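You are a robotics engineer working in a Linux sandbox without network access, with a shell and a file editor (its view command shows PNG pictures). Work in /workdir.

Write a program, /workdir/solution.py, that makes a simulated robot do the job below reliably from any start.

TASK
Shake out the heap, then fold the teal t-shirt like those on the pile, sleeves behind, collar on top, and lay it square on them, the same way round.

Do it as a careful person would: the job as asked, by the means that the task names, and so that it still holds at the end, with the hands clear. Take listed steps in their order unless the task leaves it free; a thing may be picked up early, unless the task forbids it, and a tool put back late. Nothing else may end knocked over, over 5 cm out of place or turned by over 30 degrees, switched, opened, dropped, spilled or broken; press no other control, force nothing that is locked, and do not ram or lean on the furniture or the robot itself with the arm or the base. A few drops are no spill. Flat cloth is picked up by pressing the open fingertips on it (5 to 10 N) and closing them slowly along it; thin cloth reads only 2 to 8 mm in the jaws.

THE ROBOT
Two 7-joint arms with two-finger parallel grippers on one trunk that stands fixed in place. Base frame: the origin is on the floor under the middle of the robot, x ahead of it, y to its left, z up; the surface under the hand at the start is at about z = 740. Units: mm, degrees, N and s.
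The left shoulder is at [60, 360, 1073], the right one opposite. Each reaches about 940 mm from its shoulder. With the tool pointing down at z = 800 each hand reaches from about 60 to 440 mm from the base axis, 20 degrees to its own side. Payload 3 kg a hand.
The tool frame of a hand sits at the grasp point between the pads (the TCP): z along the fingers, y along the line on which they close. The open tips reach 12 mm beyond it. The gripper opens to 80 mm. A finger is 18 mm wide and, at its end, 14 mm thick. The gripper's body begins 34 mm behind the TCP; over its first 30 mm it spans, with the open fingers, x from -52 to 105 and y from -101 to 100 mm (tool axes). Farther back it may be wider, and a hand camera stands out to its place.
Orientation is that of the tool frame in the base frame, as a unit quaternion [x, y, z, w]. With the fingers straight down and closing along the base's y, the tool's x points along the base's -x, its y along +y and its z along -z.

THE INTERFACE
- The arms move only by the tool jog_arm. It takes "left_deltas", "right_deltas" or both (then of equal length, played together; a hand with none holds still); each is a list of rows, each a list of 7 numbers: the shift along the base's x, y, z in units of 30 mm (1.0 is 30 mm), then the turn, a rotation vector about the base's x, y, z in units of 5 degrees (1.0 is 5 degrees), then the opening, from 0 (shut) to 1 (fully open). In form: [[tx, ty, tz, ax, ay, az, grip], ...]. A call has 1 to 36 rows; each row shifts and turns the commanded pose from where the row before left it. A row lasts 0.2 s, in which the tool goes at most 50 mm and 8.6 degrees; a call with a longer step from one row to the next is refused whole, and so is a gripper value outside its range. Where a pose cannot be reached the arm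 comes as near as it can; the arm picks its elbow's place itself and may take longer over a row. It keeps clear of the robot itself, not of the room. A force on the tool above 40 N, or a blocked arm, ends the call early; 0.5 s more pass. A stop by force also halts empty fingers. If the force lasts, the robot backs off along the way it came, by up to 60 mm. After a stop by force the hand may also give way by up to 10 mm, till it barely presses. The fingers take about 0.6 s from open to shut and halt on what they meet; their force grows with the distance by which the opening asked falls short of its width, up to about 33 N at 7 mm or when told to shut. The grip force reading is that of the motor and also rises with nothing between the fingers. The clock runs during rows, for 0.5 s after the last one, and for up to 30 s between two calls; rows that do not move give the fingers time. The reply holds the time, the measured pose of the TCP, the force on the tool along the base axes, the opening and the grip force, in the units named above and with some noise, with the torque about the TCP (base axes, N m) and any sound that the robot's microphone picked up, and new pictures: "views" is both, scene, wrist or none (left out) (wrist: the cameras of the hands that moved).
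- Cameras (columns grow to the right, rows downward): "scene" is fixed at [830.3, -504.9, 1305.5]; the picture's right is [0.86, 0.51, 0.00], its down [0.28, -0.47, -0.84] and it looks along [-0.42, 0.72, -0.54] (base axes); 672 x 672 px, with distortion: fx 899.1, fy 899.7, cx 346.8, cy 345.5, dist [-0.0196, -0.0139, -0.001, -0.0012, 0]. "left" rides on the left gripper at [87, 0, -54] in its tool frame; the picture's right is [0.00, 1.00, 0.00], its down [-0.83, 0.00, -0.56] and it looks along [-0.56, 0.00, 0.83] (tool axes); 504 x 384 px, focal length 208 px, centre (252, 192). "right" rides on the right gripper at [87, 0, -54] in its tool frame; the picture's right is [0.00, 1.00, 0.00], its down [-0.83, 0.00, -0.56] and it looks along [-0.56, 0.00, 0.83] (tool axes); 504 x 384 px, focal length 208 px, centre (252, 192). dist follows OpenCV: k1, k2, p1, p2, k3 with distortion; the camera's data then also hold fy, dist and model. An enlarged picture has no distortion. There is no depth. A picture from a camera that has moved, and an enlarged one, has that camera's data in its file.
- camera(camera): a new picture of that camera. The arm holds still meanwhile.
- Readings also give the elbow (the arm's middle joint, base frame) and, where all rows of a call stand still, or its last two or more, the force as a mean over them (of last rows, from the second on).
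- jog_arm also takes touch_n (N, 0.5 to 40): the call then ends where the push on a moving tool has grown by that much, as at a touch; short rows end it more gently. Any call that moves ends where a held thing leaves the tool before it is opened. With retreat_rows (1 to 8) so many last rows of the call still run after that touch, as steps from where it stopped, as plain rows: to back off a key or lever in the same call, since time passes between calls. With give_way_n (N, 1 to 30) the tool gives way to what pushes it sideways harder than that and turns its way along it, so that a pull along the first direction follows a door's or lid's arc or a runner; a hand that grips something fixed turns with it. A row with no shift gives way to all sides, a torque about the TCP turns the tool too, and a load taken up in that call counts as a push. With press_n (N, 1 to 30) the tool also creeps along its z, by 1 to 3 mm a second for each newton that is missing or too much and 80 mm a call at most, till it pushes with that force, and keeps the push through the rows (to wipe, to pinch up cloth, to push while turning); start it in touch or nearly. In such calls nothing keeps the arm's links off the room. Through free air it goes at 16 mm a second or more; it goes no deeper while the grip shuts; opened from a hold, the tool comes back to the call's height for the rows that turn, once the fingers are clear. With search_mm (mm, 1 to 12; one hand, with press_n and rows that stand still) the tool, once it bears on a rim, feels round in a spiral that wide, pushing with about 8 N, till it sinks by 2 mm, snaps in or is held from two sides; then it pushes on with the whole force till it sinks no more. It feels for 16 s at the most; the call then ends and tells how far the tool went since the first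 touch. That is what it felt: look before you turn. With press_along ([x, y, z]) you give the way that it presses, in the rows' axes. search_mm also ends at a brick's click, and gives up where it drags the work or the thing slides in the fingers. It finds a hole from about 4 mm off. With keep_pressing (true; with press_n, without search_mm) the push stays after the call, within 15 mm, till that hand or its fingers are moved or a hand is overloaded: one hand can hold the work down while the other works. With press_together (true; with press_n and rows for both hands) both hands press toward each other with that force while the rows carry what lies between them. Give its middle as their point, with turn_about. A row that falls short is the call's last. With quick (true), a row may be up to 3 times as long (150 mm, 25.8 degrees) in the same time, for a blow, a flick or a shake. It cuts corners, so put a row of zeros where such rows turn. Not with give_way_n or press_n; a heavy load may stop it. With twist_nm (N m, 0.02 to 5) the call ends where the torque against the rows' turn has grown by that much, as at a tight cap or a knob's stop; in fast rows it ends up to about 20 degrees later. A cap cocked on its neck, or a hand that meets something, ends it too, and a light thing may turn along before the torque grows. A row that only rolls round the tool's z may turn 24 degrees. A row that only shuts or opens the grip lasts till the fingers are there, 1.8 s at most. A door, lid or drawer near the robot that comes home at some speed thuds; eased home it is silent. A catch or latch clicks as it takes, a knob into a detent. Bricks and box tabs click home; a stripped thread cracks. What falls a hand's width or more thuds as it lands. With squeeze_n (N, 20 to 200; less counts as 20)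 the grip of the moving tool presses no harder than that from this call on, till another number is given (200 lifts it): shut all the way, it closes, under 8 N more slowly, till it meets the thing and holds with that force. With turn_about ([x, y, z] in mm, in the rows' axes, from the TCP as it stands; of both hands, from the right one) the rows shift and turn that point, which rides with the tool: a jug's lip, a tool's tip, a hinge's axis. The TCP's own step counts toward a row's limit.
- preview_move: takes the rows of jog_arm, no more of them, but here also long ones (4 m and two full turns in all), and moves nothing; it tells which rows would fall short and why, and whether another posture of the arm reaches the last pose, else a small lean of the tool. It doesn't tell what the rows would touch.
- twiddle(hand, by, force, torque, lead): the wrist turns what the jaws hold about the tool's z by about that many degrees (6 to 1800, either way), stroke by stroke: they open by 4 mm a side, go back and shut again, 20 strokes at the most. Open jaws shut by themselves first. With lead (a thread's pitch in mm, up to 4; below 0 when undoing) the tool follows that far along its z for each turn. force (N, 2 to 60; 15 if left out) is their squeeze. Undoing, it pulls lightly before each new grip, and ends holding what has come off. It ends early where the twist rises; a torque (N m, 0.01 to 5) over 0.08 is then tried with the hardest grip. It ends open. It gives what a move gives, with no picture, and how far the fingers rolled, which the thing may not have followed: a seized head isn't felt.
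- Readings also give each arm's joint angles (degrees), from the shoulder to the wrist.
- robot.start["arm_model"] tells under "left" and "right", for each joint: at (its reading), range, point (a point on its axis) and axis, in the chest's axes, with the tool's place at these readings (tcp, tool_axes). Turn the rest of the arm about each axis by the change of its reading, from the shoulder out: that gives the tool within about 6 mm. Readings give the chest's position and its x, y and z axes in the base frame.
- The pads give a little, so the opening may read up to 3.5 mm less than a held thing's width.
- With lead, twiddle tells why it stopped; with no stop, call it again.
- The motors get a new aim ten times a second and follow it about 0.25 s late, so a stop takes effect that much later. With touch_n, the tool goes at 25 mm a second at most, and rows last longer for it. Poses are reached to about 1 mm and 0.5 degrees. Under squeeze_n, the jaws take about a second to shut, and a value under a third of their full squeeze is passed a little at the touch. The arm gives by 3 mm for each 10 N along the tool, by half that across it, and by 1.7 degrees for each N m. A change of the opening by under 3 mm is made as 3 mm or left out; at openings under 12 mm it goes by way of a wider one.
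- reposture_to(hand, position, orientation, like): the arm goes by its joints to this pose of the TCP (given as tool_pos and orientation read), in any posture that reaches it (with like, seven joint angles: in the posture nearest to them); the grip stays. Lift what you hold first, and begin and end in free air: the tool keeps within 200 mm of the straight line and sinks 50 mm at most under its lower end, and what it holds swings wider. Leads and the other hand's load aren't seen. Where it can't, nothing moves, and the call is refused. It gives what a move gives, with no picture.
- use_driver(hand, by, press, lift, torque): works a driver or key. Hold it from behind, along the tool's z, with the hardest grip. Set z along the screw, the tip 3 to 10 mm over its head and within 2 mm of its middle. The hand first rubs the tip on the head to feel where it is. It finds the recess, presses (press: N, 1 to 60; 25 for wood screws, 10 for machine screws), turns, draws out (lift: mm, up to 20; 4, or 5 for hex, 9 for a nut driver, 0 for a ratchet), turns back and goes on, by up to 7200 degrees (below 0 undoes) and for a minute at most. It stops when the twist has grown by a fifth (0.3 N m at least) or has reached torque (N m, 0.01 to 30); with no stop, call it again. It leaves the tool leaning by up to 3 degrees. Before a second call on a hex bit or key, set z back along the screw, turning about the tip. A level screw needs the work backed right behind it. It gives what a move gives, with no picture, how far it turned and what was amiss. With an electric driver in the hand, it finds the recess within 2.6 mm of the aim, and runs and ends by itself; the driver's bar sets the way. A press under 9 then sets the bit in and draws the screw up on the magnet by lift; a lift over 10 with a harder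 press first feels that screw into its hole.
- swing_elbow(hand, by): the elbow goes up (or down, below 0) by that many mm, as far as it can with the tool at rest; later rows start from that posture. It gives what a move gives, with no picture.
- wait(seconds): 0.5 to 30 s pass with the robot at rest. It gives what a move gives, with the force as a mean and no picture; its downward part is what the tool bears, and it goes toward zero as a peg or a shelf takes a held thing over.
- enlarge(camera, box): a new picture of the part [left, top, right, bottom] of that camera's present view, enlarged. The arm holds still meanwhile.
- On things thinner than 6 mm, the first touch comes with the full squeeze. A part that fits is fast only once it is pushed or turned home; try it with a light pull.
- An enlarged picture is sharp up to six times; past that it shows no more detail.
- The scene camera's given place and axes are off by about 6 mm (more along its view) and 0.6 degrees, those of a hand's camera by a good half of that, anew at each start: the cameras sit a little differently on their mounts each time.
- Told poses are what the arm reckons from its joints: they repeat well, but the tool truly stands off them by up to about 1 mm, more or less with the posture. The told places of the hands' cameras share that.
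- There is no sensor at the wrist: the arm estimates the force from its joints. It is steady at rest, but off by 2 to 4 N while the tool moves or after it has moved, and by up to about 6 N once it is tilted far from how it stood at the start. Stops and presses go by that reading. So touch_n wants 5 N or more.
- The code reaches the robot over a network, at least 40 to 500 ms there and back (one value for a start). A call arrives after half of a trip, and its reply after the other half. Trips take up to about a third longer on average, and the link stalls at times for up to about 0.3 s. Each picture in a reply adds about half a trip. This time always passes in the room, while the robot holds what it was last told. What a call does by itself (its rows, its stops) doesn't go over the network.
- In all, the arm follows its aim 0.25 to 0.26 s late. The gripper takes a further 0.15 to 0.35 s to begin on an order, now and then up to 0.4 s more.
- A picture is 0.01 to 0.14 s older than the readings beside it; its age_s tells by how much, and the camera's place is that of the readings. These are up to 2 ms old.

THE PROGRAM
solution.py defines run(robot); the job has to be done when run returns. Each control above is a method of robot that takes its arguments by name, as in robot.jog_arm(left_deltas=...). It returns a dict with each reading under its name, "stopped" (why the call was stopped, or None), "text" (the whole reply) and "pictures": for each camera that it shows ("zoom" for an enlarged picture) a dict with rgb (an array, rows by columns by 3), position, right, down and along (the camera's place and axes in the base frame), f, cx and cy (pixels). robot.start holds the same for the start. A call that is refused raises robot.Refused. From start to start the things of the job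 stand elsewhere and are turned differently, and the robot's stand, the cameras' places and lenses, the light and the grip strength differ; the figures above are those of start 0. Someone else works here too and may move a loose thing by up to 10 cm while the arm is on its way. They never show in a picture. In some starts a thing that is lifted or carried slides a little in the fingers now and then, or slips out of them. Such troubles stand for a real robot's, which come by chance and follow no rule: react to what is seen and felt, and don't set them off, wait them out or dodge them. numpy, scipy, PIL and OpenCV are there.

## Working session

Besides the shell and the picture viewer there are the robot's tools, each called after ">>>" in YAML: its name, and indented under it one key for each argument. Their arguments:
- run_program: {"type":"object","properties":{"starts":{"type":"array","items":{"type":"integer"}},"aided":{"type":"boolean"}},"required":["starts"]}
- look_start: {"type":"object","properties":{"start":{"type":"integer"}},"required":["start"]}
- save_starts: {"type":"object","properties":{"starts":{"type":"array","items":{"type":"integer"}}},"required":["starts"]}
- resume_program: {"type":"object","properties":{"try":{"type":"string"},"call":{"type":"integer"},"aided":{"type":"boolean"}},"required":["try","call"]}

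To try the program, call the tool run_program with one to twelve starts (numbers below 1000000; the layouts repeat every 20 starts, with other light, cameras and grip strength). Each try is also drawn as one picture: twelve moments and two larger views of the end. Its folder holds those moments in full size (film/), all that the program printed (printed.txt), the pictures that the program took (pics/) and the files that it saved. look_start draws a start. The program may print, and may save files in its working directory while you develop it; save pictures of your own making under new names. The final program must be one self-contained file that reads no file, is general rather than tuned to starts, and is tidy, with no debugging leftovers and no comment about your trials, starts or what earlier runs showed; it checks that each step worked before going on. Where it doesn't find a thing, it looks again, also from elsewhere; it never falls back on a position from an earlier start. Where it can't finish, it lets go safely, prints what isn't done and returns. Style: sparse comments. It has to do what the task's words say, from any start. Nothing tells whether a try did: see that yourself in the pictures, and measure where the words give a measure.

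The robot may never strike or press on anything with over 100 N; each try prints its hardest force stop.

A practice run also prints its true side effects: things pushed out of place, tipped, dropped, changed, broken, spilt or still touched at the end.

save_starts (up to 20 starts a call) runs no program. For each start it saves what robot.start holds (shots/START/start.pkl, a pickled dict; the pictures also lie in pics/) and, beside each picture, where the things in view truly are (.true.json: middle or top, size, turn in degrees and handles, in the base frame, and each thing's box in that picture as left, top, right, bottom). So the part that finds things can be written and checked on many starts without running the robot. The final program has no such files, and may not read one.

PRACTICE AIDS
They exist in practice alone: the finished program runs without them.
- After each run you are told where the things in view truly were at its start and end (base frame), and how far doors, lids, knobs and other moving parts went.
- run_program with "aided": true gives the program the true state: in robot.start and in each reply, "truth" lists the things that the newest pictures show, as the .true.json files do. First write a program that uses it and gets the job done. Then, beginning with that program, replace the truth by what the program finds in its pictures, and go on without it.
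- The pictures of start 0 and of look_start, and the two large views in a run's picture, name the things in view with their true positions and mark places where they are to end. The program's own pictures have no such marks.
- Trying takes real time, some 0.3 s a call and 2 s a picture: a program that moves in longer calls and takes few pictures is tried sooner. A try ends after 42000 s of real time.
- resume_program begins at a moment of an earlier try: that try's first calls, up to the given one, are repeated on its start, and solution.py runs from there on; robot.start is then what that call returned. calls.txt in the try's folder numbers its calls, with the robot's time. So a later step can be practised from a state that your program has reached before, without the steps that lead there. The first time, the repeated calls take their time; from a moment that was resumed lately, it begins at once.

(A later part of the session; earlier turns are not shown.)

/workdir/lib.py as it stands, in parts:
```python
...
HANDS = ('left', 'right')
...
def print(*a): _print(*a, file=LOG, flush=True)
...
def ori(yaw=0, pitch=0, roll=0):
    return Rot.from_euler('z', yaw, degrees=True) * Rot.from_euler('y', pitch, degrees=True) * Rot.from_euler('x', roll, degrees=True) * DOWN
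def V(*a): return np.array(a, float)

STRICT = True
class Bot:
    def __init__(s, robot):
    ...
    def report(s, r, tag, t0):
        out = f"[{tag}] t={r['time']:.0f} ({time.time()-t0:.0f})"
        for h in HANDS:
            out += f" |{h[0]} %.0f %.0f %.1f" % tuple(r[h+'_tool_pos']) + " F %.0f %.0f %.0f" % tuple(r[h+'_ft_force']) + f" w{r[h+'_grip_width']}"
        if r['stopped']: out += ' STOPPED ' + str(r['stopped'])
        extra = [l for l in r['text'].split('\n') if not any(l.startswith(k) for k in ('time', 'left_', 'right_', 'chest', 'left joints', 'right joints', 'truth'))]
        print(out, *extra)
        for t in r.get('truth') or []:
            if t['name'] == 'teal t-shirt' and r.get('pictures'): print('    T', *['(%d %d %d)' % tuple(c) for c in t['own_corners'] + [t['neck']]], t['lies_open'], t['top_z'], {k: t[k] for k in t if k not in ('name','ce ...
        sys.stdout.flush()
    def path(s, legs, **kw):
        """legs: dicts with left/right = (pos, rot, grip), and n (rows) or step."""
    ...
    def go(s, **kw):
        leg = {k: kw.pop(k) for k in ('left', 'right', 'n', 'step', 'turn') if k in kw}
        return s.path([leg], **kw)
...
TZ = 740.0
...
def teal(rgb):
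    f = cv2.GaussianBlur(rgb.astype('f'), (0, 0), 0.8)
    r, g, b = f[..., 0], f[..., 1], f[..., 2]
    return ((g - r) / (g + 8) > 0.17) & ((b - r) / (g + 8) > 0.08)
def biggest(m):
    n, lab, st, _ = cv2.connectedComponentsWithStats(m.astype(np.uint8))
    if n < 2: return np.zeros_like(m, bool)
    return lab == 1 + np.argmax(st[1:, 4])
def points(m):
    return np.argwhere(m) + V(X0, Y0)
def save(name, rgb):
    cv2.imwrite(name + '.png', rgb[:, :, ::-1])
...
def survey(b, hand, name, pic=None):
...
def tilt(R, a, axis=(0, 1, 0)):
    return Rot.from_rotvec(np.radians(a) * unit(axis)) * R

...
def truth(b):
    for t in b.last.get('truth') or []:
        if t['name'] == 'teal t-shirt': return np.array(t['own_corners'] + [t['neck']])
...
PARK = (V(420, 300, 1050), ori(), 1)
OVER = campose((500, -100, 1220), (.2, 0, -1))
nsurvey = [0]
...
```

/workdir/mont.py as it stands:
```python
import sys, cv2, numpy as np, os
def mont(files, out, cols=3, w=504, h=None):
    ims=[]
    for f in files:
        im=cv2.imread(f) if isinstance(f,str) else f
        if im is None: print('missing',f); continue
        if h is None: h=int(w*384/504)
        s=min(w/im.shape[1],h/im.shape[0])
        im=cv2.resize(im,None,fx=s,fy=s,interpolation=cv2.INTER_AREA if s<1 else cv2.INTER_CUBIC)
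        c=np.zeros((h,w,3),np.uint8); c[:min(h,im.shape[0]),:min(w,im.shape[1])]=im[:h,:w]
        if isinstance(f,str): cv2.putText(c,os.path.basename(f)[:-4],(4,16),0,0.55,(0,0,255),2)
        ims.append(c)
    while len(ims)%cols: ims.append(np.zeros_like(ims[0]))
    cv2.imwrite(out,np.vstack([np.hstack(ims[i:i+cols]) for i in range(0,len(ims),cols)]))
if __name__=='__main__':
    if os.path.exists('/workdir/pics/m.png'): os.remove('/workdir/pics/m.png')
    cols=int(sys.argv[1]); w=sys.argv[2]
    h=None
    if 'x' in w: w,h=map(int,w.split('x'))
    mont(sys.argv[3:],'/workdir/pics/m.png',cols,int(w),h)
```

View /workdir/pics/m.png

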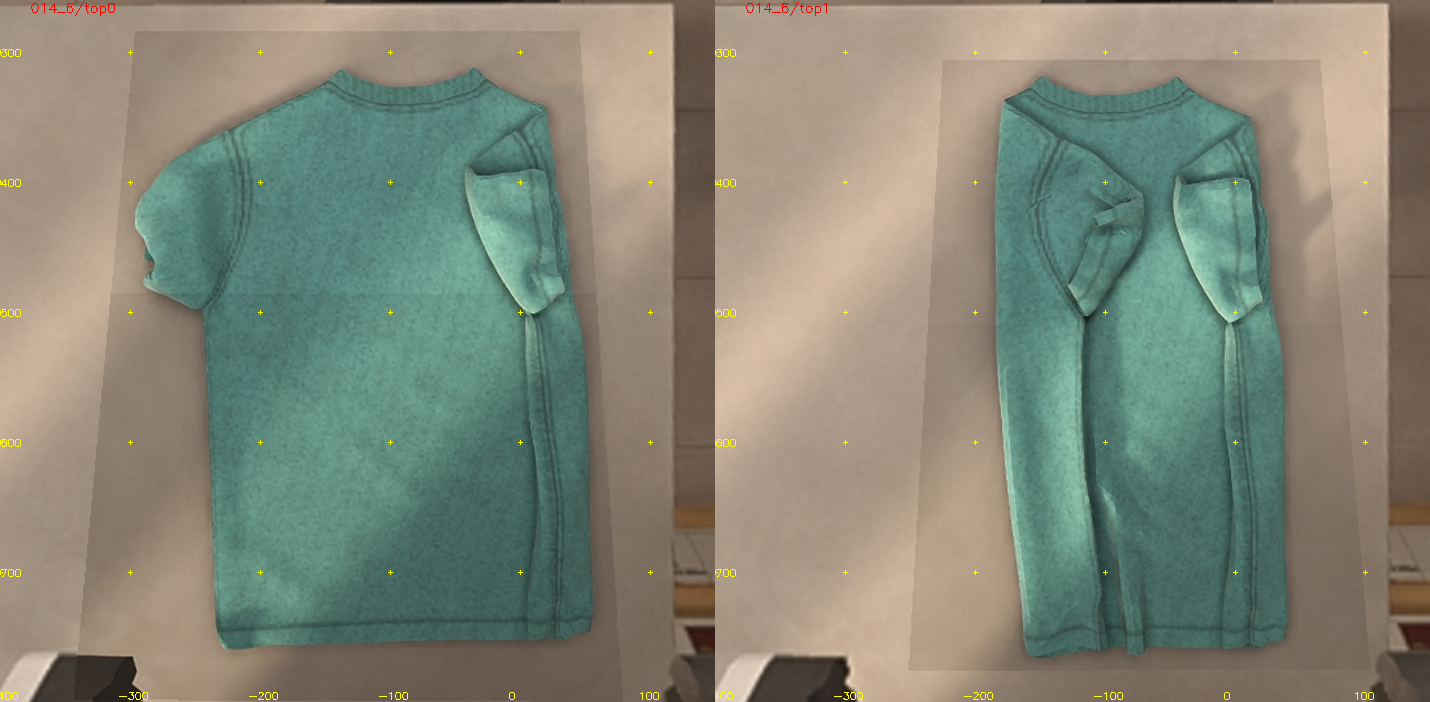

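```bash
cd /workdir && cat kin.py; python3 - <<'E'
import pickle, numpy as np
s=pickle.load(open('shots/6/start.pkl','rb'))
np.set_printoptions(suppress=True, precision=2)
for h in ('left','right'):
    m=s['arm_model'][h]
    print(h, m if not isinstance(m,dict) else {k:v for k,v in m.items()})
print([k for k in s])
E
grep -n "out of reach" runs/014_start6/log.txt | cut -c100-700
```

```text
import numpy as np, pickle
from scipy.spatial.transform import Rotation as Rot
from scipy.optimize import least_squares
S=pickle.load(open('/workdir/shots/0/start.pkl','rb'))
M=S['arm_model']; CH=np.array(S['chest position'])
DOWN = Rot.from_quat([0, 1, 0, 0])
def ori(yaw=0, pitch=0, roll=0):
    return Rot.from_euler('z', yaw, degrees=True) * Rot.from_euler('y', pitch, degrees=True) * Rot.from_euler('x', roll, degrees=True)* DOWN
def rod(a,t):
    K=np.array([[0,-a[2],a[1]],[a[2],0,-a[0]],[-a[1],a[0],0]])
    return np.eye(3)+np.sin(t)*K+(1-np.cos(t))*K@K
def fk(h,q,full=False):
    m=M[h]; R=np.eye(3); t=np.zeros(3); pts=[]; axs=[]
    for i in range(7):
        a=np.array(m['axis'][i]); a=a/np.linalg.norm(a); p=np.array(m['point'][i])
        pts.append(R@p+t+CH); axs.append(R@a)
        Ri=rod(a,np.radians(q[i]-m['at'][i])); t=t+R@(p-Ri@p); R=R@Ri
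    P=R@np.array(m['tcp'])+t+CH; A=R@np.array(m['tool_axes']).T
    return (P,A,np.array(pts),np.array(axs)) if full else (P,A)
def ik(h,p,R,q0=None,it=200,margin=3):
    m=M[h]; rg=np.array(m['range']); q=np.array(m['at'] if q0 is None else q0,float); Rm=R.as_matrix()
    for k in range(it):
        P,A,pts,axs=fk(h,q,True)
        e=np.r_[(p-P)/300,Rot.from_matrix(Rm@A.T).as_rotvec()]
        if np.linalg.norm(e)<1e-3: break
        J=np.vstack([np.cross(axs,P-pts).T/300,axs.T])
        free=np.ones(7)
        for _ in range(2):
            Jf=J*free
            dq=np.degrees(Jf.T@np.linalg.solve(Jf@Jf.T+0.003*np.eye(6),e))
            free=np.where(((q+dq<rg[:,0]+margin)&(q<=rg[:,0]+margin+.01))|((q+dq>rg[:,1]-margin)&(q>=rg[:,1]-margin-.01)),0,free)
        dq*=min(1,8/max(np.abs(dq).max(),1e-9))
        q=np.clip(q+dq,rg[:,0]+margin,rg[:,1]-margin)
    return q,np.linalg.norm(e[:3])*300,np.degrees(np.linalg.norm(e[3:]))
if __name__=='__main__':
    for h in ['left','right']:
      for z in [750,1000,1300,1400]:
        print(h,z)
        ys=range(-700,301,100)
        print('     '+' '.join(f'{y:5d}' for y in ys))
        for x in range(300,901,100):
            print(f'{x:4d} '+' '.join(('    .' if ik(h,np.array([x,y,z]),ori(),it=60)[1]>2 else '    X') for y in ys))
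left {'at': [11.21, -4.16, 4.81, 126.98, 0.68, 57.27, 15.68], 'range': [[-164.0, 164.0], [-99.0, 99.0], [-164.0, 164.0], [6.0, 174.0], [-164.0, 164.0], [-33.0, 179.0], [-209.0, 119.0]], 'point': [[60.0, 360.0, 0.0], [60.0, 360.0, 0.0], [37.5, 364.5, 315.2], [116.6, 341.7, 321.1], [469.9, 241.2, 182.2], [469.9, 241.2, 182.2], [554.4, 217.1, 75.0]], 'axis': [[0.0, 0.0, -1.0], [0.1945, 0.9809, 0.0], [0.0712, -0.0141, -0.9974], [0.2759, 0.9612, 0.0061], [-0.8085, 0.2286, 0.5423], [0.2696, 0.963, -0.0039], [0.003, 0.0032, 1.0]], 'slides': [False, False, False, False, False, False, False], 'tcp': [554.1, 216.8, -25.0], 'tool_axes': [[-1.0, -0.0006, 0.003], [-0.0007, 1.0, -0.0032], [-0.003, -0.0032, -1.0]]}
right {'at': [8.85, 6.68, 4.81, 105.68, -0.6, 67.7, 13.75], 'range': [[-164.0, 164.0], [-99.0, 99.0], [-164.0, 164.0], [6.0, 174.0], [-164.0, 164.0], [-33.0, 179.0], [-209.0, 119.0]], 'point': [[60.0, -360.0, 0.0], [60.0, -360.0, 0.0], [96.3, -354.3, 313.9], [175.9, -335.0, 304.3], [551.4, -243.3, 234.7], [551.4, -243.3, 234.7], [636.8, -222.2, 127.6]], 'axis': [[0.0, 0.0, 1.0], [-0.1538, 0.9881, 0.0], [0.1149, 0.0179, 0.9932], [-0.2355, 0.9718, 0.0097], [0.8981, 0.2215, -0.3801], [-0.2394, 0.9709, 0.0001], [-0.0007, 0.0, -1.0]], 'slides': [False, False, False, False, False, False, False], 'tcp': [636.7, -222.2, 27.6], 'tool_axes': [[-1.0, -0.0017, 0.0007], [-0.0017, 1.0, 0.0], [-0.0007, 0.0, -1.0]]}
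['stopped', 'text', 'time', 'left_tool_pos', 'left_orientation', 'left_ft_force', 'left_ft_torque', 'left_grip_width', 'left_grip_force', 'left_joint angles', 'left_elbow', 'right_tool_pos', 'right_orientation', 'right_ft_force', 'right_ft_torque', 'right_grip_width', 'right_grip_force', 'right_joint angles', 'right_elbow', 'chest position', 'chest axes', 'pictures', 'arm_model']
ach, approached as far as the arm can: row 6 (row 6: joint 1, 2 at its end (1 is at the shoulder); short by 5.0 mm and 0.0 degrees)
ach, approached as far as the arm can: row 1 (row 1: joint 1, 2 at its end (1 is at the shoulder); short by 17.0 mm and 1.0 degrees)
of reach, approached as far as the arm can: row 2 (row 2: joint 1, 2 at its end (1 is at the shoulder); short by 19.0 mm and 0.0 degrees)
```

```bash
cd /workdir && python3 mont.py 4 450x450 runs/014_start6/pics/{069,070,072,082,083,084,085}_scene.png runs/014_start6/film/11*.png
```

```text
(no output)
```

View /workdir/pics/m.png

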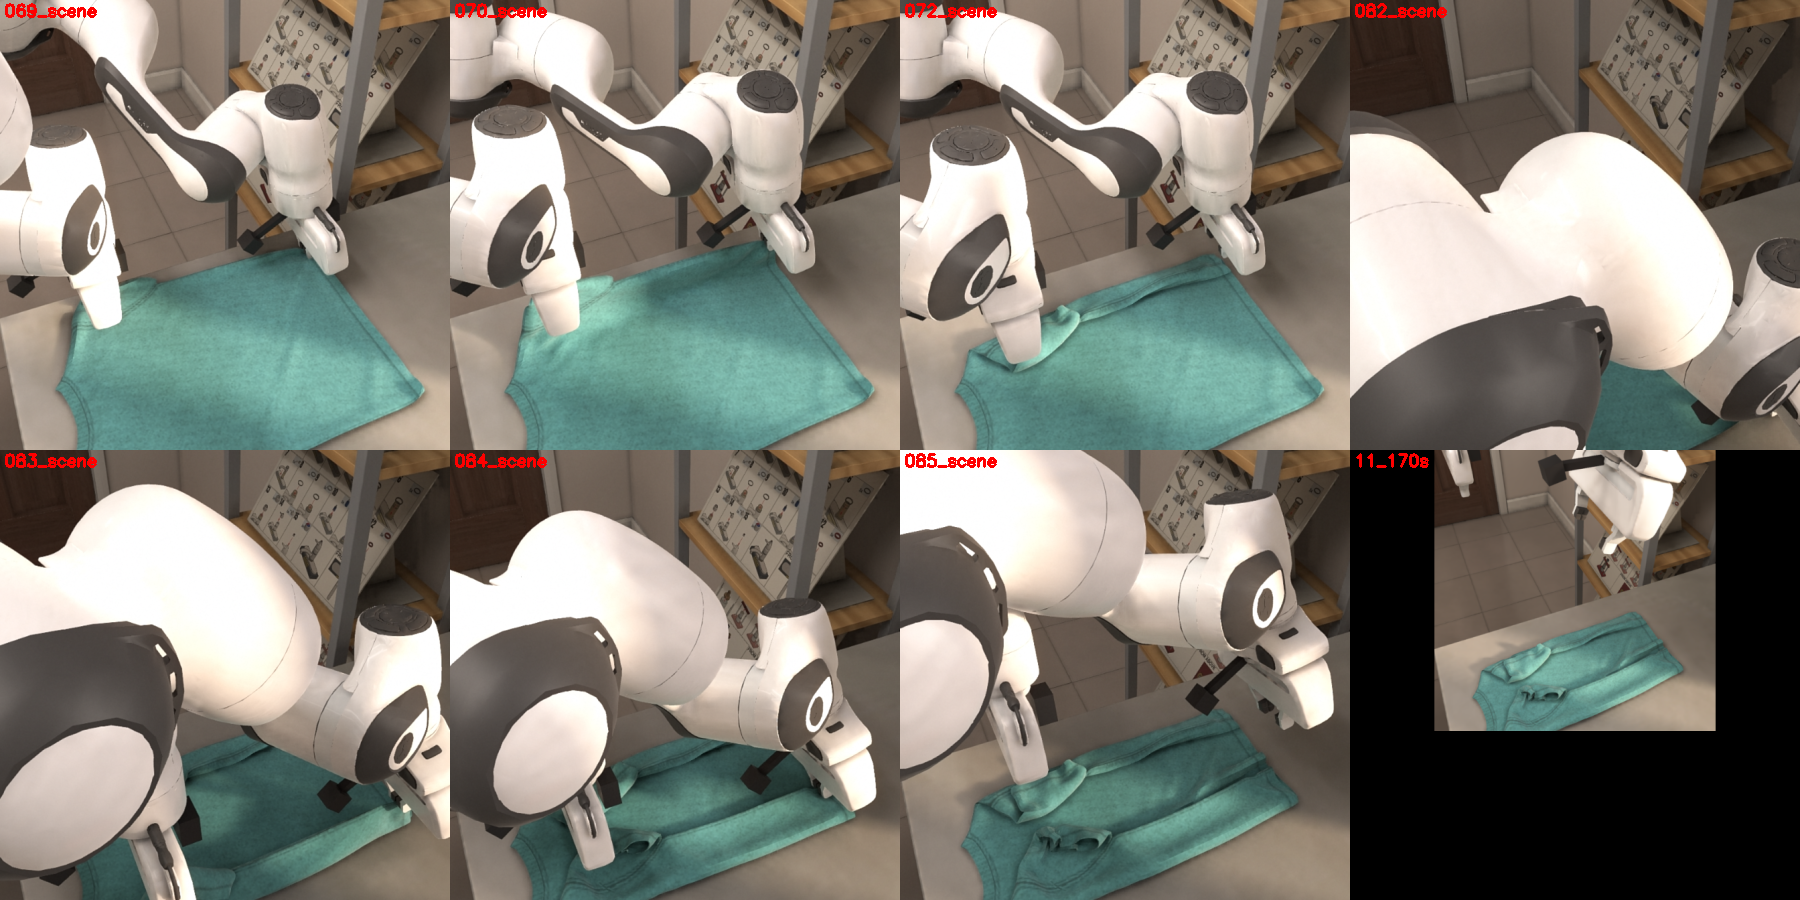

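```bash
cd /workdir && python3 - <<'E'
s=open('lib.py').read()
s=s.replace("""        if r['stopped']: out += ' STOPPED '""","""        if JOINTS: out += '\\n      ' + ' | '.join(' '.join('%d' % a for a in r[h + '_joint angles']) + ' e ' + ' '.join('%d' % a for a in r[h + '_elbow']) for h in HANDS)
        if r['stopped']: out += ' STOPPED '""")
s=s.replace("STRICT = True","STRICT = True\nJOINTS = True")
open('lib.py','w').write(s)
E
cat > solution.py <<'E'
import sys; sys.path.insert(0, '/workdir')
from lib import *
def run(robot):
    b = Bot(robot)
    b.report(robot.start, 'start', time.time())
    yc = -94; F = 90; Z = 110
    for sgn, far, nr, ye, sl in ((1, 'left', 'right', 70, V(400, 104)), (-1, 'right', 'left', -250, V(410, -298)), (1, 'right', 'left', 70, V(400, 104))):
        yf = yc + sgn * F
        ph = V(735, ye - sgn * 8); ps = sl - V(0, sgn * 10)
        Rh = ori(0, -10 if far == 'left' or sgn < 0 else -25); Rs = ori(0)
        side = 1 if nr == 'left' else -1
        b.path([{far: (V(*ph, 1000), Rh, .5), nr: (V(400, side * 200, 1000), Rs, .5)}])
        b.path([{nr: (V(*ps, 900),), far: (V(*ph, 900),)}])
        b.path([{nr: (V(*ps, 820),), far: (V(*ph, 820),)}], views='scene')
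        qh = V(ph[0], 2 * yf - ph[1] + sgn * 5); qs = V(ps[0], 2 * yf - ps[1] + sgn * 5)
        b.path([{nr: (V(*qs, 820), tilt(Rs, sgn * 15, (1, 0, 0))), far: (V(*qh, 820), tilt(Rh, sgn * 15, (1, 0, 0)))}], views='scene')
        b.path([{nr: (V(400, side * 200, 1000), ori(), 1), far: (V(*ph, 1000), ori(0, -10), 1)}])
        b.go(left=PARK, right=(*OVER, 1), views='none', tag='over')
E
```

```text
(no output)
```

>>> resume_program:
  try: "013_start6"
  call: 47

```text
start 6: the program ran to its end; ended at 159 s after 18 calls; force stops 0; side effects: none; picture: runs/015_start6/film.png
truly, at the start (base frame, mm): teal t-shirt middle [493.0, -141.0, 772.0], its own corners (two of the hem, then the upper outer ends) [[414.0, -145.0, 741.0], [486.0, -137.0, 741.0], [542.0, -239.0, 741.0], [438.0, -64.0, 741.0]], the middle of its top edge [577.0, -163.0, 745.0], 20% lying open
truly, at the end (base frame, mm): teal t-shirt middle [523.0, -95.0, 744.0], its own corners (two of the hem, then the upper outer ends) [[750.0, 68.0, 743.0], [751.0, -248.0, 751.0], [438.0, -278.0, 748.0], [396.0, 69.0, 741.0]], the middle of its top edge [324.0, -99.0, 742.0], 94% lying open
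```

```bash
cd /workdir; cat $(ls -d runs/* | tail -1)/log.txt | cut -c1-260
```

```text
[start] t=118 (0) |l 420 300 1047.4 F -1 -0 -1 w80.1 |r 559 -101 1132.0 F 1 0 -1 w80.1
      81 -68 -59 148 -53 86 54 e 90 645 1228 | 22 14 1 87 8 98 24 e 208 -295 1357 2.46 times; it has an f, cx and cy of its own
[] t=121 (3) |l 736 64 999.8 F 0 0 -1 w40.0 |r 399 -198 999.9 F 1 -0 0 w40.0
      157 -60 -105 80 -66 75 53 e 354 395 1208 | 22 -24 3 155 1 49 23 e 5 -378 1394
[] t=124 (2) |l 735 62 899.4 F 0 1 -2 w40.0 |r 399 95 900.5 F 1 0 -1 w40.0
      158 -66 -111 83 -71 67 56 e 368 399 1170 | 35 17 18 123 -8 39 58 e 185 -240 1350
[] t=125 (2) |l 735 62 819.3 F -0 0 -2 w40.0 |r 399 94 820.4 F 1 -0 -1 w40.0
      160 -72 -116 82 -76 61 58 e 378 393 1132 | 39 27 12 123 -11 30 61 e 215 -207 1317
[] t=126 (2) |l 736 26 819.9 F 0 0 -0 w40.0 |r 399 18 820.6 F 0 -1 -0 w40.0
      163 -94 -92 74 -103 85 58 e 385 370 1048 | 28 20 17 138 -5 17 49 e 209 -250 1342 left hand out of reach, approached as far as the arm can: row 2 (row 2: joint 1 at its end (1 is at the shoulder); short by 14.0 mm and 2.0 degrees)
[] t=129 (2) |l 735 62 999.5 F -1 0 -1 w80.1 |r 400 -199 999.7 F 0 -0 -1 w80.1
      155 -76 -87 80 -85 88 56 e 374 410 1148 | 14 -24 11 155 6 49 20 e -2 -358 1393
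[over] t=132 (2) |l 420 299 1049.9 F -2 -0 -1 w80.1 |r 560 -100 1135.9 F 1 -2 -1 w80.1
      90 -82 -60 146 -61 99 60 e 132 667 1156 | 14 15 11 86 6 99 26 e 213 -304 1356
[] t=133 (2) |l 400 198 1000.1 F -1 0 0 w40.3 |r 735 -242 999.5 F 1 -0 0 w40.0
      103 -76 -68 148 -64 89 74 e 204 634 1176 | 6 22 4 100 -5 47 13 e 256 -330 1331
[] t=138 (4) |l 410 -290 901.3 F -1 0 0 w40.3 |r 736 -241 900.4 F -1 0 -1 w40.0
      78 46 -23 77 19 59 52 e 149 90 1233 | 7 31 3 103 -6 35 15 e 291 -325 1300
[] t=140 (2) |l 409 -290 820.7 F -0 -0 -0 w40.3 |r 735 -241 820.5 F 1 -1 -1 w40.0
      76 53 -20 76 20 52 51 e 157 74 1196 | 7 39 2 102 -7 28 16 e 321 -320 1264
[] t=143 (3) |l 408 -88 819.8 F -1 0 1 w40.3 |r 736 -132 820.7 F 0 -1 0 w40.0
      62 26 -8 128 41 18 16 e 168 177 1321 | 28 46 -7 89 -18 42 34 e 316 -235 1232
[] t=146 (2) |l 400 197 1000.8 F -2 -0 -0 w80.1 |r 736 -242 999.4 F 1 1 -0 w80.1
      51 -27 -26 154 -15 51 37 e 41 445 1388 | 11 22 0 100 -2 46 12 e 255 -323 1332
[over] t=147 (1) |l 420 299 1050.6 F -1 0 -1 w80.1 |r 560 -100 1136.9 F -1 0 -2 w80.1
      43 -36 -32 151 -21 62 27 e -7 484 1368 | 18 15 6 87 7 98 24 e 209 -300 1357
[] t=150 (2) |l 399 198 1000.6 F -0 1 -1 w40.0 |r 735 62 999.3 F 1 0 -1 w40.3
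      51 -27 -26 154 -15 51 37 e 40 446 1387 | 33 39 0 78 -20 43 46 e 278 -213 1266
[] t=152 (2) |l 400 92 900.6 F -1 1 0 w40.0 |r 735 63 899.4 F 1 -1 -0 w40.3
      61 -1 -23 149 -1 32 39 e 120 318 1391 | 34 47 -1 80 -22 34 50 e 297 -198 1227
[] t=153 (2) |l 399 93 820.5 F -1 0 -0 w40.0 |r 736 63 820.4 F 1 1 1 w40.3
      61 12 -20 149 13 19 28 e 154 247 1363 | 35 55 -3 77 -23 28 53 e 312 -185 1185
[] t=154 (2) |l 399 -41 820.4 F -0 0 -1 w40.0 |r 735 -39 820.1 F 0 -0 0 w40.3
      72 25 -21 125 3 38 50 e 149 171 1324 | 19 46 5 97 -19 8 43 e 328 -258 1228 left hand out of reach, approached as far as the arm can: row 4 (row 4: the arm would meet the other arm; short by 19.0 mm and 1.0 degrees)
[] t=157 (2) |l 400 199 999.9 F -2 -0 -0 w80.1 |r 736 60 1000.3 F 0 -1 0 w80.1
      58 -29 -33 154 -20 51 40 e 50 464 1382 | 27 47 9 59 -14 65 38 e 311 -214 1224
[over] t=159 (2) |l 421 299 1049.8 F -2 -2 -0 w80.1 |r 560 -99 1136.3 F 1 0 -0 w80.1
      50 -39 -38 151 -26 63 31 e 2 510 1357 | 11 15 14 86 6 99 26 e 214 -307 1356
```

```bash
cd /workdir && cat >> lib.py <<'E'

PARK = (V(560, 300, 1080), ori(), 1)
LIKE = {'left': [7, -2, 0, 118, 0, 60, 7], 'right': [22, 14, 0, 87, 8, 98, 24]}
def home(b):
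    b.go(left=PARK, right=(*OVER, 1), tag='home')
    for h in HANDS:
        q = b.last[h + '_joint angles']
        if abs(q[2]) > 20:
            t0 = time.time()
            b.last = b.r.reposture_to(hand=h, position=b.pos[h].tolist(), orientation=b.rot[h].as_quat().tolist(), like=LIKE[h])
            b.report(b.last, 'repost', t0)
def overview(b, name=None):
    home(b)
    r = b.r.camera(camera='right'); b.last = dict(b.last, truth=r.get('truth'))
    name = name or f'top{nsurvey[0]}'; nsurvey[0] += 1
    im = survey(b, 'right', name, r['pictures']['right'])
    T = truth(b)
    if T is not None: np.save(name + '.npy', T); print('   ', name, T.astype(int).tolist())
    return im
def scoop(b, tg, opening=40, inside=8, comp=True, n=4, z0=TZ + 20, views='none'):
    """tg: hand -> (edge point, inward unit vector, R)"""
    g = opening / 80
    P = {h: p + inside * d for h, (p, d, R) in tg.items()}
    b.path([{h: (V(*P[h], TZ + 130), tg[h][2], g) for h in tg},
            {h: (V(*P[h], z0 + 20),) for h in tg},
            dict({h: (V(*P[h], z0),) for h in tg}, n=1)], tag='above')
    b.go(**{h: () for h in tg}, n=3, press_n=7, tag='press', views=views)
    return b.go(**{h: (b.pos[h] + V(*tg[h][1], 0) * (opening / 2 - 2) * comp, None, 0) for h in tg}, n=n, press_n=7, tag='close', views=views)
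def arc(b, tg, n=8):
    legs = []
    R0 = {h: b.rot[h] for h in tg}; P0 = {h: b.pos[h].copy() for h in tg}
    for k in range(1, n + 1):
        a = np.pi * k / n; s = (1 - np.cos(a)) / 2
        leg = {}
        for h, (q, H, R) in tg.items():
            Rk = Rot.from_rotvec((R * R0[h].inv()).as_rotvec() * k / n) * R0[h]
            leg[h] = (P0[h] + (q - P0[h]) * s + V(0, 0, H * np.sin(a)), Rk)
        legs.append(dict(leg, step=30))
    return legs
E
cat > solution.py <<'E'
import sys; sys.path.insert(0, '/workdir')
from lib import *
def run(robot):
    b = Bot(robot)
    home(b)
    yc = -94; F = 92
    for sgn, far, nr, ye, sl in ((1, 'left', 'right', 70, V(400, 104)), (-1, 'right', 'left', -250, V(410, -298))):
        if sgn < 0:
            P = points(biggest(teal(im)))
            ye = P[abs(P[:, 0] - 735) < 4][:, 1].min(); sl = P[np.argmin(P[:, 1])]; print(ye, sl)
        yf = yc + sgn * F
        ph = V(735, ye); d = V(0, -sgn)
        Rh = ori(0, -10); Rs = ori(0)
        b.path([{far: (V(*ph, 1000), Rh, .5), nr: (V(480, -sgn * 200, 1000), Rs, .5)}, {nr: (V(*sl, 900),), far: (V(*ph, 900),)}])
        scoop(b, {far: (ph, d, Rh), nr: (sl, d, Rs)}, views='wrist')
        ph, ps = b.pos[far][:2].copy(), b.pos[nr][:2].copy()
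        qh = V(ph[0], 2 * yf - ph[1] - sgn * 5, 768); qs = V(ps[0], 2 * yf - ps[1] - sgn * 5, 775)
        legs = arc(b, {far: (qh, .8 * abs(ph[1] - yf), tilt(Rh, -sgn * 15, (1, 0, 0))), nr: (qs, .8 * abs(ps[1] - yf), tilt(Rs, -sgn * 15, (1, 0, 0)))})
        b.path(legs, views='wrist', tag='arc')
        b.path([{far: (None, None, .3), nr: (None, None, .3), 'n': 1}, {h: (b.pos[h] + V(0, -sgn * 20, 8),) for h in HANDS}, {h: (b.pos[h] + V(0, -sgn * 30, 120),) for h in HANDS}], views='wrist', tag='rel')
        b.path([{nr: (V(480, -sgn * 200, 1000), ori(), 1), far: (V(*ph, 1000), ori(0, -10), 1)}])
        im = overview(b)
    P = points(biggest(teal(im)))
    x0 = P[:, 0].min()
    E = P[P[:, 0] > P[:, 0].max() - 40]; ym = (E[:, 1].min() + E[:, 1].max()) / 2
    tg = {}
    for h, s in (('left', 1), ('right', -1)):
        y = ym + s * 73; x = P[abs(P[:, 1] - y) < 5][:, 0].max()
        tg[h] = V(x, y), V(-1, 0), tilt(tilt(ori(-s * 90), -s * 12, (1, 0, 0)), -12)
    print(tg)
    b.path([{h: (V(*(tg[h][0] + V(-50, s * 80)), 950), tg[h][2], .5) for h, s in (('left', 1), ('right', -1))}])
    scoop(b, tg, z0=TZ + 26, views='wrist')
    E = P[abs(P[:, 0] - x0 - 60) < 10]; ym = (E[:, 1].min() + E[:, 1].max()) / 2
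    legs = arc(b, {h: (V(x0 + 45, ym + s * 73, 782), 150, tilt(tilt(ori(-s * 90), -s * 12, (1, 0, 0)), 15)) for h, s in (('left', 1), ('right', -1))}, 10)
    b.path(legs, views='both', tag='arc')
    b.path([dict({h: (None, None, .3) for h in HANDS}, n=1), {h: (b.pos[h] + V(-25, 0, 8),) for h in HANDS}, {h: (b.pos[h] + V(-10, 0, 100),) for h in HANDS}], views='wrist', tag='rel')
    b.go(**{h: (V(480, -94 + s * 200, 950),) for h, s in (('left', 1), ('right', -1))})
    overview(b)
E
```

```text
(no output)
```

>>> resume_program:
  try: "013_start6"
  call: 47
  aided: true

```text
start 6: the program ran to its end; ended at 190 s after 36 calls; force stops 0; side effects: none; picture: runs/016_start6/film.png
truly, at the start (base frame, mm): teal t-shirt middle [493.0, -141.0, 772.0], its own corners (two of the hem, then the upper outer ends) [[414.0, -145.0, 741.0], [486.0, -137.0, 741.0], [542.0, -239.0, 741.0], [438.0, -64.0, 741.0]], the middle of its top edge [577.0, -163.0, 745.0], 20% lying open
truly, at the end (base frame, mm): teal t-shirt middle [469.0, -116.0, 755.0], its own corners (two of the hem, then the upper outer ends) [[511.0, -219.0, 752.0], [362.0, -167.0, 780.0], [455.0, -85.0, 771.0], [392.0, -93.0, 756.0]], the middle of its top edge [331.0, -96.0, 742.0], 31% lying open; foam whipper leaflet middle [994.0, 430.0, 1193.0], turned -90.0 degrees
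```

```bash
cd /workdir; D=$(ls -d runs/* | tail -1); cat $D/log.txt | cut -c1-220; python3 tv.py 260,800,-350,130 3 1.2 $D/top0.png $D/top1.png $D/top2.png
```

```text
[home] t=120 (1) |l 560 300 1079.7 F -2 1 -1 w80.1 |r 559 -100 1137.1 F -0 0 -1 w80.1
      100 -58 -72 121 -54 86 46 e 184 596 1260 | 22 14 1 87 8 98 23 e 206 -296 1358
[repost] t=123 (3) |l 560 300 1080.0 F -2 1 -1 w80.1 |r 559 -100 1136.7 F 0 -1 -0 w80.1
      8 -7 -1 126 0 61 7 e 98 355 1397 | 22 14 1 87 8 98 23 e 206 -295 1357
[] t=127 (3) |l 735 70 900.4 F 0 0 -1 w39.8 |r 399 104 901.1 F 1 0 -0 w40.0
      20 39 3 89 -9 42 29 e 305 262 1265 | 40 18 13 121 -6 40 57 e 181 -230 1347
[above] t=129 (22) |l 735 61 760.5 F -2 -1 -1 w39.8 |r 399 96 761.2 F -0 -1 -1 w40.0
      22 54 2 84 -10 31 32 e 340 240 1187 | 43 35 8 120 -12 24 61 e 232 -179 1284
[press] t=131 (21) |l 736 61 755.7 F -1 0 7 w39.8 |r 400 97 755.6 F 0 -1 8 w40.3
      22 55 2 83 -10 31 31 e 343 241 1183 | 44 36 8 120 -12 24 61 e 232 -175 1278
    T (751 67 742) (751 -248 751) (438 -278 748) (398 70 740) (324 -99 742) 0.94 775.0 {}
[close] t=132 (34) |l 737 43 756.0 F -1 2 6 w2.9 |r 400 80 755.7 F 2 3 8 w4.2
      24 56 1 81 -10 33 33 e 342 231 1176 | 43 34 8 123 -12 22 60 e 233 -182 1286
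    T (749 43 743) (751 -242 751) (438 -277 749) (398 70 740) (326 -91 742) 0.91 774.0 {}
[arc] t=135 (85) |l 736 -52 763.6 F -1 -0 0 w2.6 |r 400 -90 771.3 F 1 -0 0 w3.9
      22 62 11 72 -3 29 29 e 349 224 1144 | 40 22 0 140 -23 29 62 e 210 -233 1334
    T (748 -55 751) (751 -242 751) (438 -277 749) (386 -86 751) (325 -93 742) 0.69 774.0 {}
[rel] t=138 (43) |l 737 -81 883.1 F -1 0 -0 w23.7 |r 400 -120 891.7 F 1 1 0 w23.9
      24 53 11 71 -2 40 32 e 328 222 1198 | 37 1 1 146 -17 44 52 e 128 -304 1387
    T (749 -73 750) (754 -235 751) (441 -277 749) (386 -92 757) (325 -93 742) 0.69 773.0 {}
[] t=140 (2) |l 737 43 995.3 F -1 0 0 w79.6 |r 480 -201 996.1 F 1 -1 0 w79.8
      21 34 5 82 -8 54 30 e 288 260 1285 | 30 -11 -9 142 -2 48 22 e 83 -362 1399
[home] t=142 (2) |l 559 300 1075.3 F -1 1 -2 w79.6 |r 560 -101 1132.9 F 0 0 -1 w79.8
      6 -7 0 126 0 61 6 e 99 355 1396 | 30 15 -7 87 10 99 22 e 203 -287 1357
    top0 [[749, -73, 750], [754, -235, 751], [441, -277, 749], [386, -92, 757], [325, -93, 742]]
-238.0 [ 418. -296.]
[] t=149 (5) |l 434 -159 923.6 F -0 -1 1 w39.5 |r 735 -239 921.6 F 1 0 -0 w40.3
      35 27 20 105 -12 49 62 e 216 214 1320 | -33 42 51 100 -46 49 37 e 305 -443 1272 left hand out of reach, approached as far as the arm can: row 15 (row 15: the arm would meet the other arm; short by 12.0 mm and 0.0 d
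[above] t=151 (13) |l 418 -288 760.1 F -1 0 -1 w39.5 |r 735 -230 760.6 F 1 -1 -1 w40.3
      49 60 15 73 -18 48 69 e 246 106 1161 | -24 58 39 95 -59 38 45 e 357 -437 1185
[press] t=152 (26) |l 419 -288 755.2 F -1 1 6 w39.8 |r 737 -229 754.8 F -1 -2 8 w40.0
      49 61 15 72 -18 48 69 e 246 105 1156 | -24 59 39 94 -59 37 46 e 359 -437 1180
    T (749 -72 750) (755 -234 751) (442 -280 747) (386 -92 757) (325 -93 742) 0.69 768.0 {}
[close] t=154 (42) |l 419 -271 754.9 F -1 -0 7 w3.6 |r 738 -212 755.5 F 0 -1 7 w3.1
      48 58 15 78 -18 45 69 e 250 114 1173 | -22 59 38 93 -59 37 47 e 362 -426 1179
    T (753 -76 750) (751 -213 753) (448 -273 748) (389 -93 757) (327 -94 742) 0.67 768.0 {}
[arc] t=158 (107) |l 418 -96 770.0 F -1 -0 -1 w3.4 |r 737 -156 763.6 F 1 -0 -0 w3.1
      42 39 11 107 -21 47 69 e 242 169 1265 | -25 64 45 93 -52 31 42 e 366 -438 1156
    T (753 -77 750) (750 -156 761) (446 -102 764) (391 -92 755) (327 -93 742) 0.48 787.0 {}
[rel] t=160 (61) |l 417 -66 890.7 F 0 1 -1 w23.4 |r 736 -126 883.8 F 1 -1 -1 w23.9
      39 22 13 115 -17 57 63 e 198 222 1335 | -28 54 54 96 -47 40 43 e 343 -436 1215
    T (752 -76 750) (753 -144 764) (451 -84 771) (389 -93 756) (327 -97 742) 0.5 790.0 {}
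[] t=162 (9) |l 478 201 995.7 F -1 -1 -1 w79.6 |r 736 -212 995.3 F 0 -0 -0 w80.1
      19 -11 1 143 0 48 20 e 78 352 1398 | -34 39 58 96 -43 58 37 e 293 -435 1288
[home] t=164 (1) |l 559 301 1074.9 F -1 -0 0 w79.6 |r 558 -100 1131.4 F 0 0 -2 w80.1
      13 -7 -6 126 -1 61 7 e 100 360 1397 | -31 32 72 88 -15 99 43 e 262 -392 1326
[repost] t=167 (2) |l 558 301 1075.0 F -1 -0 -1 w79.6 |r 560 -99 1137.0 F -0 0 -1 w80.1
      13 -7 -6 126 -1 61 7 e 99 360 1396 | 22 14 1 87 8 98 23 e 208 -296 1357
    top1 [[752, -76, 750], [753, -144, 764], [451, -84, 771], [389, -93, 756], [327, -97, 742]]
{'left': (array([759., -21.]), array([-1.,  0.]), Rotation.from_matrix(array([[ 4.32272712e-02,  9.78147601e-01,  2.03368322e-01],
                            [ 9.78147601e-01,  1.80411242e-16, -2.07911691e-01],
                            [-2.03368322e-01,  2.07911691e-01, -9.56772729e-01]]))), 'right': (array([ 757., -167.]), array([-1.,  0.]), Rotation.from_matrix(array([[ 4.32272712e-02, -9.78147601e-01,  2.03368322e-01],
                            [-9.78147601e-01,  1.80411242e-16,  2.07911691e-01],
                            [-2.03368322e-01, -2.07911691e-01, -9.56772729e-01]])))}
[] t=171 (3) |l 708 61 945.0 F -1 -0 -0 w39.8 |r 708 -247 950.3 F 1 0 -0 w40.0
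      15 29 10 101 1 33 -69 e 276 287 1306 | 0 21 9 112 12 33 -92 e 251 -347 1337
[above] t=173 (14) |l 750 -19 763.7 F 0 2 5 w39.8 |r 750 -167 766.8 F 1 -0 -1 w40.0
      22 61 7 74 -3 28 -63 e 348 227 1151 | 8 50 7 95 8 21 -86 e 350 -307 1213
[press] t=174 (25) |l 750 -19 763.6 F -1 2 6 w39.5 |r 753 -164 761.8 F -0 -2 6 w40.0
      22 61 7 74 -3 28 -63 e 347 228 1150 | 8 51 7 94 8 21 -86 e 353 -304 1207
    T (753 -76 750) (752 -149 763) (452 -84 772) (390 -93 756) (328 -97 742) 0.5 790.0 {}
[close] t=176 (43) |l 733 -20 759.6 F 0 1 4 w0.3 |r 736 -164 758.1 F 2 0 6 w2.3
      22 59 7 79 -3 25 -62 e 345 228 1163 | 8 49 8 98 8 17 -86 e 347 -306 1215
    T (756 -76 750) (747 -149 757) (457 -85 771) (395 -94 756) (333 -99 742) 0.49 790.0 {}
[arc] t=181 (137) |l 360 -28 780.0 F -2 0 -1 w0.5 |r 358 -173 778.2 F 0 -1 -1 w2.3
      22 27 25 136 20 21 -61 e 242 246 1317 | 8 14 20 155 36 22 -95 e 209 -307 1359
    T (508 -219 752) (367 -160 775) (454 -85 771) (392 -93 756) (331 -96 742) 0.31 801.0 {}
[rel] t=184 (58) |l 350 -28 880.6 F -0 -1 -0 w23.4 |r 348 -174 878.6 F -1 0 -1 w24.2
      18 10 31 139 24 34 -60 e 169 279 1370 | 7 -8 21 159 33 40 -87 e 86 -327 1397
    T (511 -219 752) (362 -167 779) (455 -85 771) (392 -93 756) (331 -96 742) 0.31 799.0 {}
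[] t=186 (6) |l 480 105 948.1 F -2 -0 -0 w23.4 |r 478 -294 946.5 F 2 -0 -1 w24.2
      5 5 21 131 19 53 -75 e 161 320 1381 | -4 -2 8 140 16 58 -94 e 126 -352 1393
[home] t=190 (3) |l 560 299 1077.6 F -2 0 -0 w79.6 |r 558 -100 1132.6 F 0 -1 -2 w79.8
      -7 -8 13 126 2 61 5 e 97 345 1396 | 8 14 18 88 5 97 26 e 211 -311 1359
    top2 [[511, -219, 752], [362, -167, 780], [455, -85, 771], [392, -93, 756], [331, -96, 742]]
```

View /workdir/pics/m.png

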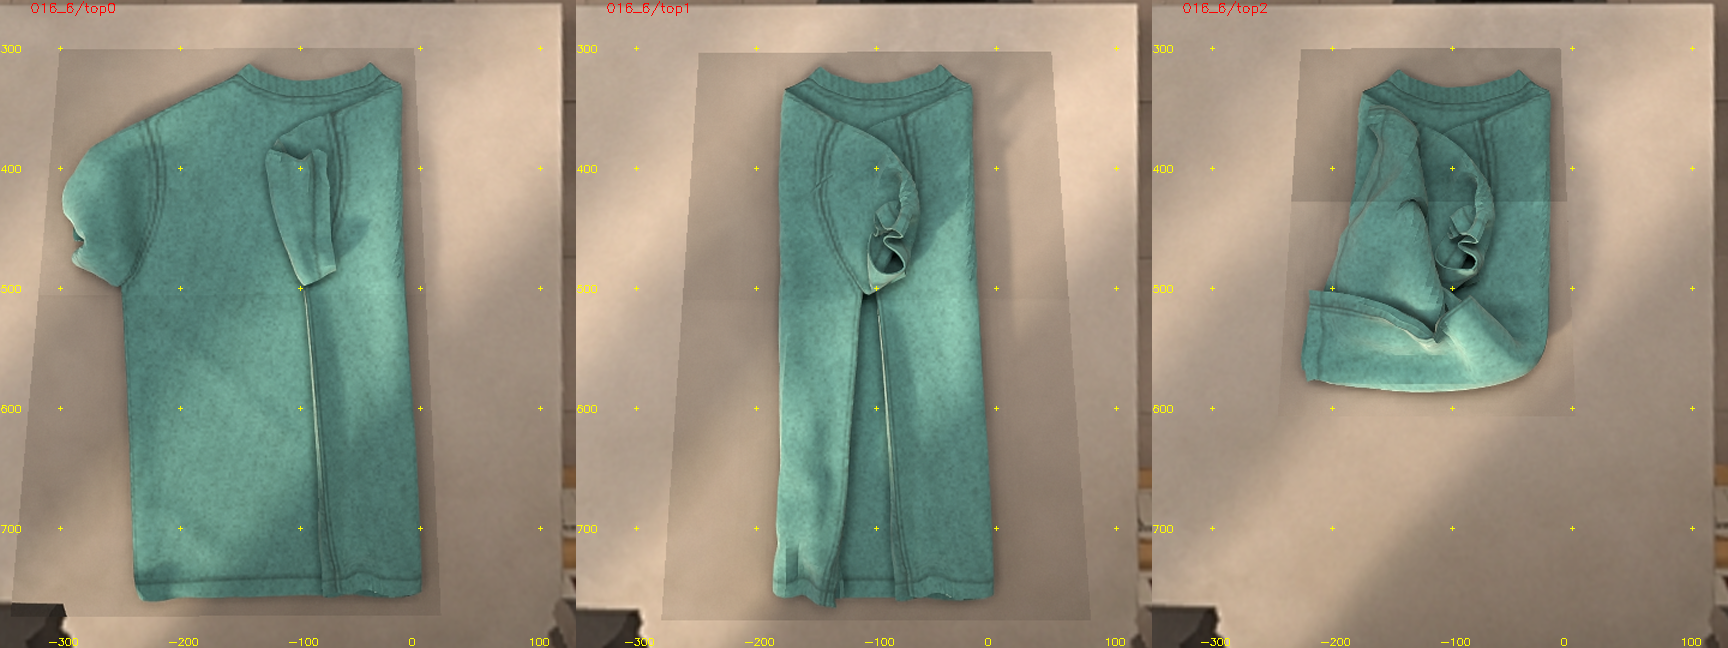

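```bash
cd /workdir; python3 - <<'E'
import json,glob,numpy as np
for k in range(20):
    T={}
    for f in glob.glob(f'shots/{k}/pics/*.true.json'):
        for t in json.load(open(f))['things']: T[t['name']]=t
    if k==0: print(list(T)); print({n:t for n,t in T.items() if 'orange' in n or 'board' in n})
    o=[t for n,t in T.items() if 'orange' in n and 'shirt' in n]
    print(k, [ (n,t.get('centre'),t.get('yaw_deg', t.get('turn'))) for n,t in T.items() if 'shirt' in n and 'teal' not in n or 'board' in n])
E
```

```text
['teal t-shirt']
{}
0 []
1 []
2 [('folded orange t-shirt', [464.0, -533.0, 779.0], None), ('folded yellow t-shirt', [471.0, -528.0, 758.0], None), ('beige laundry board', [470.0, -530.0, 744.0], None)]
3 [('folded orange t-shirt', [427.0, -494.0, 779.0], None), ('folded yellow t-shirt', [433.0, -488.0, 758.0], None), ('beige laundry board', [432.0, -490.0, 744.0], None)]
4 [('folded orange t-shirt', [446.0, -605.0, 779.0], None), ('folded yellow t-shirt', [453.0, -601.0, 758.0], None)]
5 [('folded orange t-shirt', [468.0, -445.0, 779.0], None), ('folded yellow t-shirt', [474.0, -440.0, 758.0], None), ('beige laundry board', [473.0, -441.0, 744.0], None)]
6 []
7 [('folded orange t-shirt', [463.0, -486.0, 779.0], None), ('folded yellow t-shirt', [471.0, -482.0, 758.0], None), ('beige laundry board', [470.0, -484.0, 744.0], None)]
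8 []
9 [('folded orange t-shirt', [467.0, -484.0, 779.0], None), ('folded yellow t-shirt', [473.0, -479.0, 758.0], None), ('beige laundry board', [473.0, -481.0, 744.0], None)]
10 []
11 [('folded orange t-shirt', [454.0, -549.0, 779.0], None), ('folded yellow t-shirt', [457.0, -541.0, 758.0], None), ('beige laundry board', [457.0, -543.0, 744.0], None)]
12 [('folded orange t-shirt', [434.0, -533.0, 779.0], None), ('folded yellow t-shirt', [439.0, -527.0, 758.0], None)]
13 [('folded orange t-shirt', [487.0, -576.0, 779.0], None), ('folded yellow t-shirt', [492.0, -570.0, 758.0], None)]
14 []
15 [('folded orange t-shirt', [485.0, -522.0, 779.0], None), ('folded yellow t-shirt', [492.0, -517.0, 758.0], None), ('beige laundry board', [491.0, -519.0, 744.0], None)]
16 [('folded orange t-shirt', [454.0, -467.0, 779.0], None), ('folded yellow t-shirt', [460.0, -461.0, 758.0], None), ('beige laundry board', [459.0, -462.0, 744.0], None)]
17 []
18 [('folded orange t-shirt', [483.0, -612.0, 779.0], None), ('folded yellow t-shirt', [491.0, -608.0, 758.0], None), ('beige laundry board', [490.0, -610.0, 744.0], None)]
19 []
```

```bash
cd /workdir && python3 - <<'E'
import json,glob,numpy as np
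for k in (2,5,16):
    T={}
    for f in glob.glob(f'shots/{k}/pics/*.true.json'):
        for t in json.load(open(f))['things']: T[t['name']]=t
    for n,t in T.items():
        if 'teal' not in n: print(k,{a:b for a,b in t.items() if a!='box'})
E
python3 tv.py 240,840,-800,200 3 0.6 runs/013_start{0,1,3,4,5,6,8,9,10,11}/top0.png runs/013_start{2,7}/top0.png
```

```text
2 {'name': 'folded orange t-shirt', 'centre': [464.0, -533.0, 779.0], 'size': [189.0, 229.0, 21.0], 'yaw': -104.0, 'tilt': 0, 'foot_top_z': [769.0, 789.0]}
2 {'name': 'folded yellow t-shirt', 'centre': [471.0, -528.0, 758.0], 'size': [189.0, 229.0, 21.0], 'yaw': -107.0, 'tilt': 0, 'foot_top_z': [748.0, 769.0]}
2 {'name': 'foam whipper leaflet', 'centre': [994.0, 430.0, 1193.0], 'size': [420.0, 193.0, 265.0], 'yaw': -90.0, 'tilt': 0, 'foot_top_z': [1060.0, 1325.0]}
2 {'name': 'beige laundry board', 'centre': [470.0, -530.0, 744.0], 'size': [240.0, 280.0, 8.0], 'yaw': -106.0, 'tilt': 0, 'foot_top_z': [740.0, 748.0]}
5 {'name': 'folded orange t-shirt', 'centre': [468.0, -445.0, 779.0], 'size': [189.0, 229.0, 21.0], 'yaw': -95.0, 'tilt': 0, 'foot_top_z': [769.0, 789.0]}
5 {'name': 'folded yellow t-shirt', 'centre': [474.0, -440.0, 758.0], 'size': [189.0, 229.0, 21.0], 'yaw': -97.0, 'tilt': 0, 'foot_top_z': [748.0, 769.0]}
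5 {'name': 'beige laundry board', 'centre': [473.0, -441.0, 744.0], 'size': [240.0, 280.0, 8.0], 'yaw': -96.0, 'tilt': 0, 'foot_top_z': [740.0, 748.0]}
16 {'name': 'folded orange t-shirt', 'centre': [454.0, -467.0, 779.0], 'size': [189.0, 229.0, 21.0], 'yaw': -91.0, 'tilt': 0, 'foot_top_z': [769.0, 789.0]}
16 {'name': 'folded yellow t-shirt', 'centre': [460.0, -461.0, 758.0], 'size': [189.0, 229.0, 21.0], 'yaw': -94.0, 'tilt': 0, 'foot_top_z': [748.0, 769.0]}
16 {'name': 'beige laundry board', 'centre': [459.0, -462.0, 744.0], 'size': [240.0, 280.0, 8.0], 'yaw': -92.0, 'tilt': 0, 'foot_top_z': [740.0, 748.0]}
```

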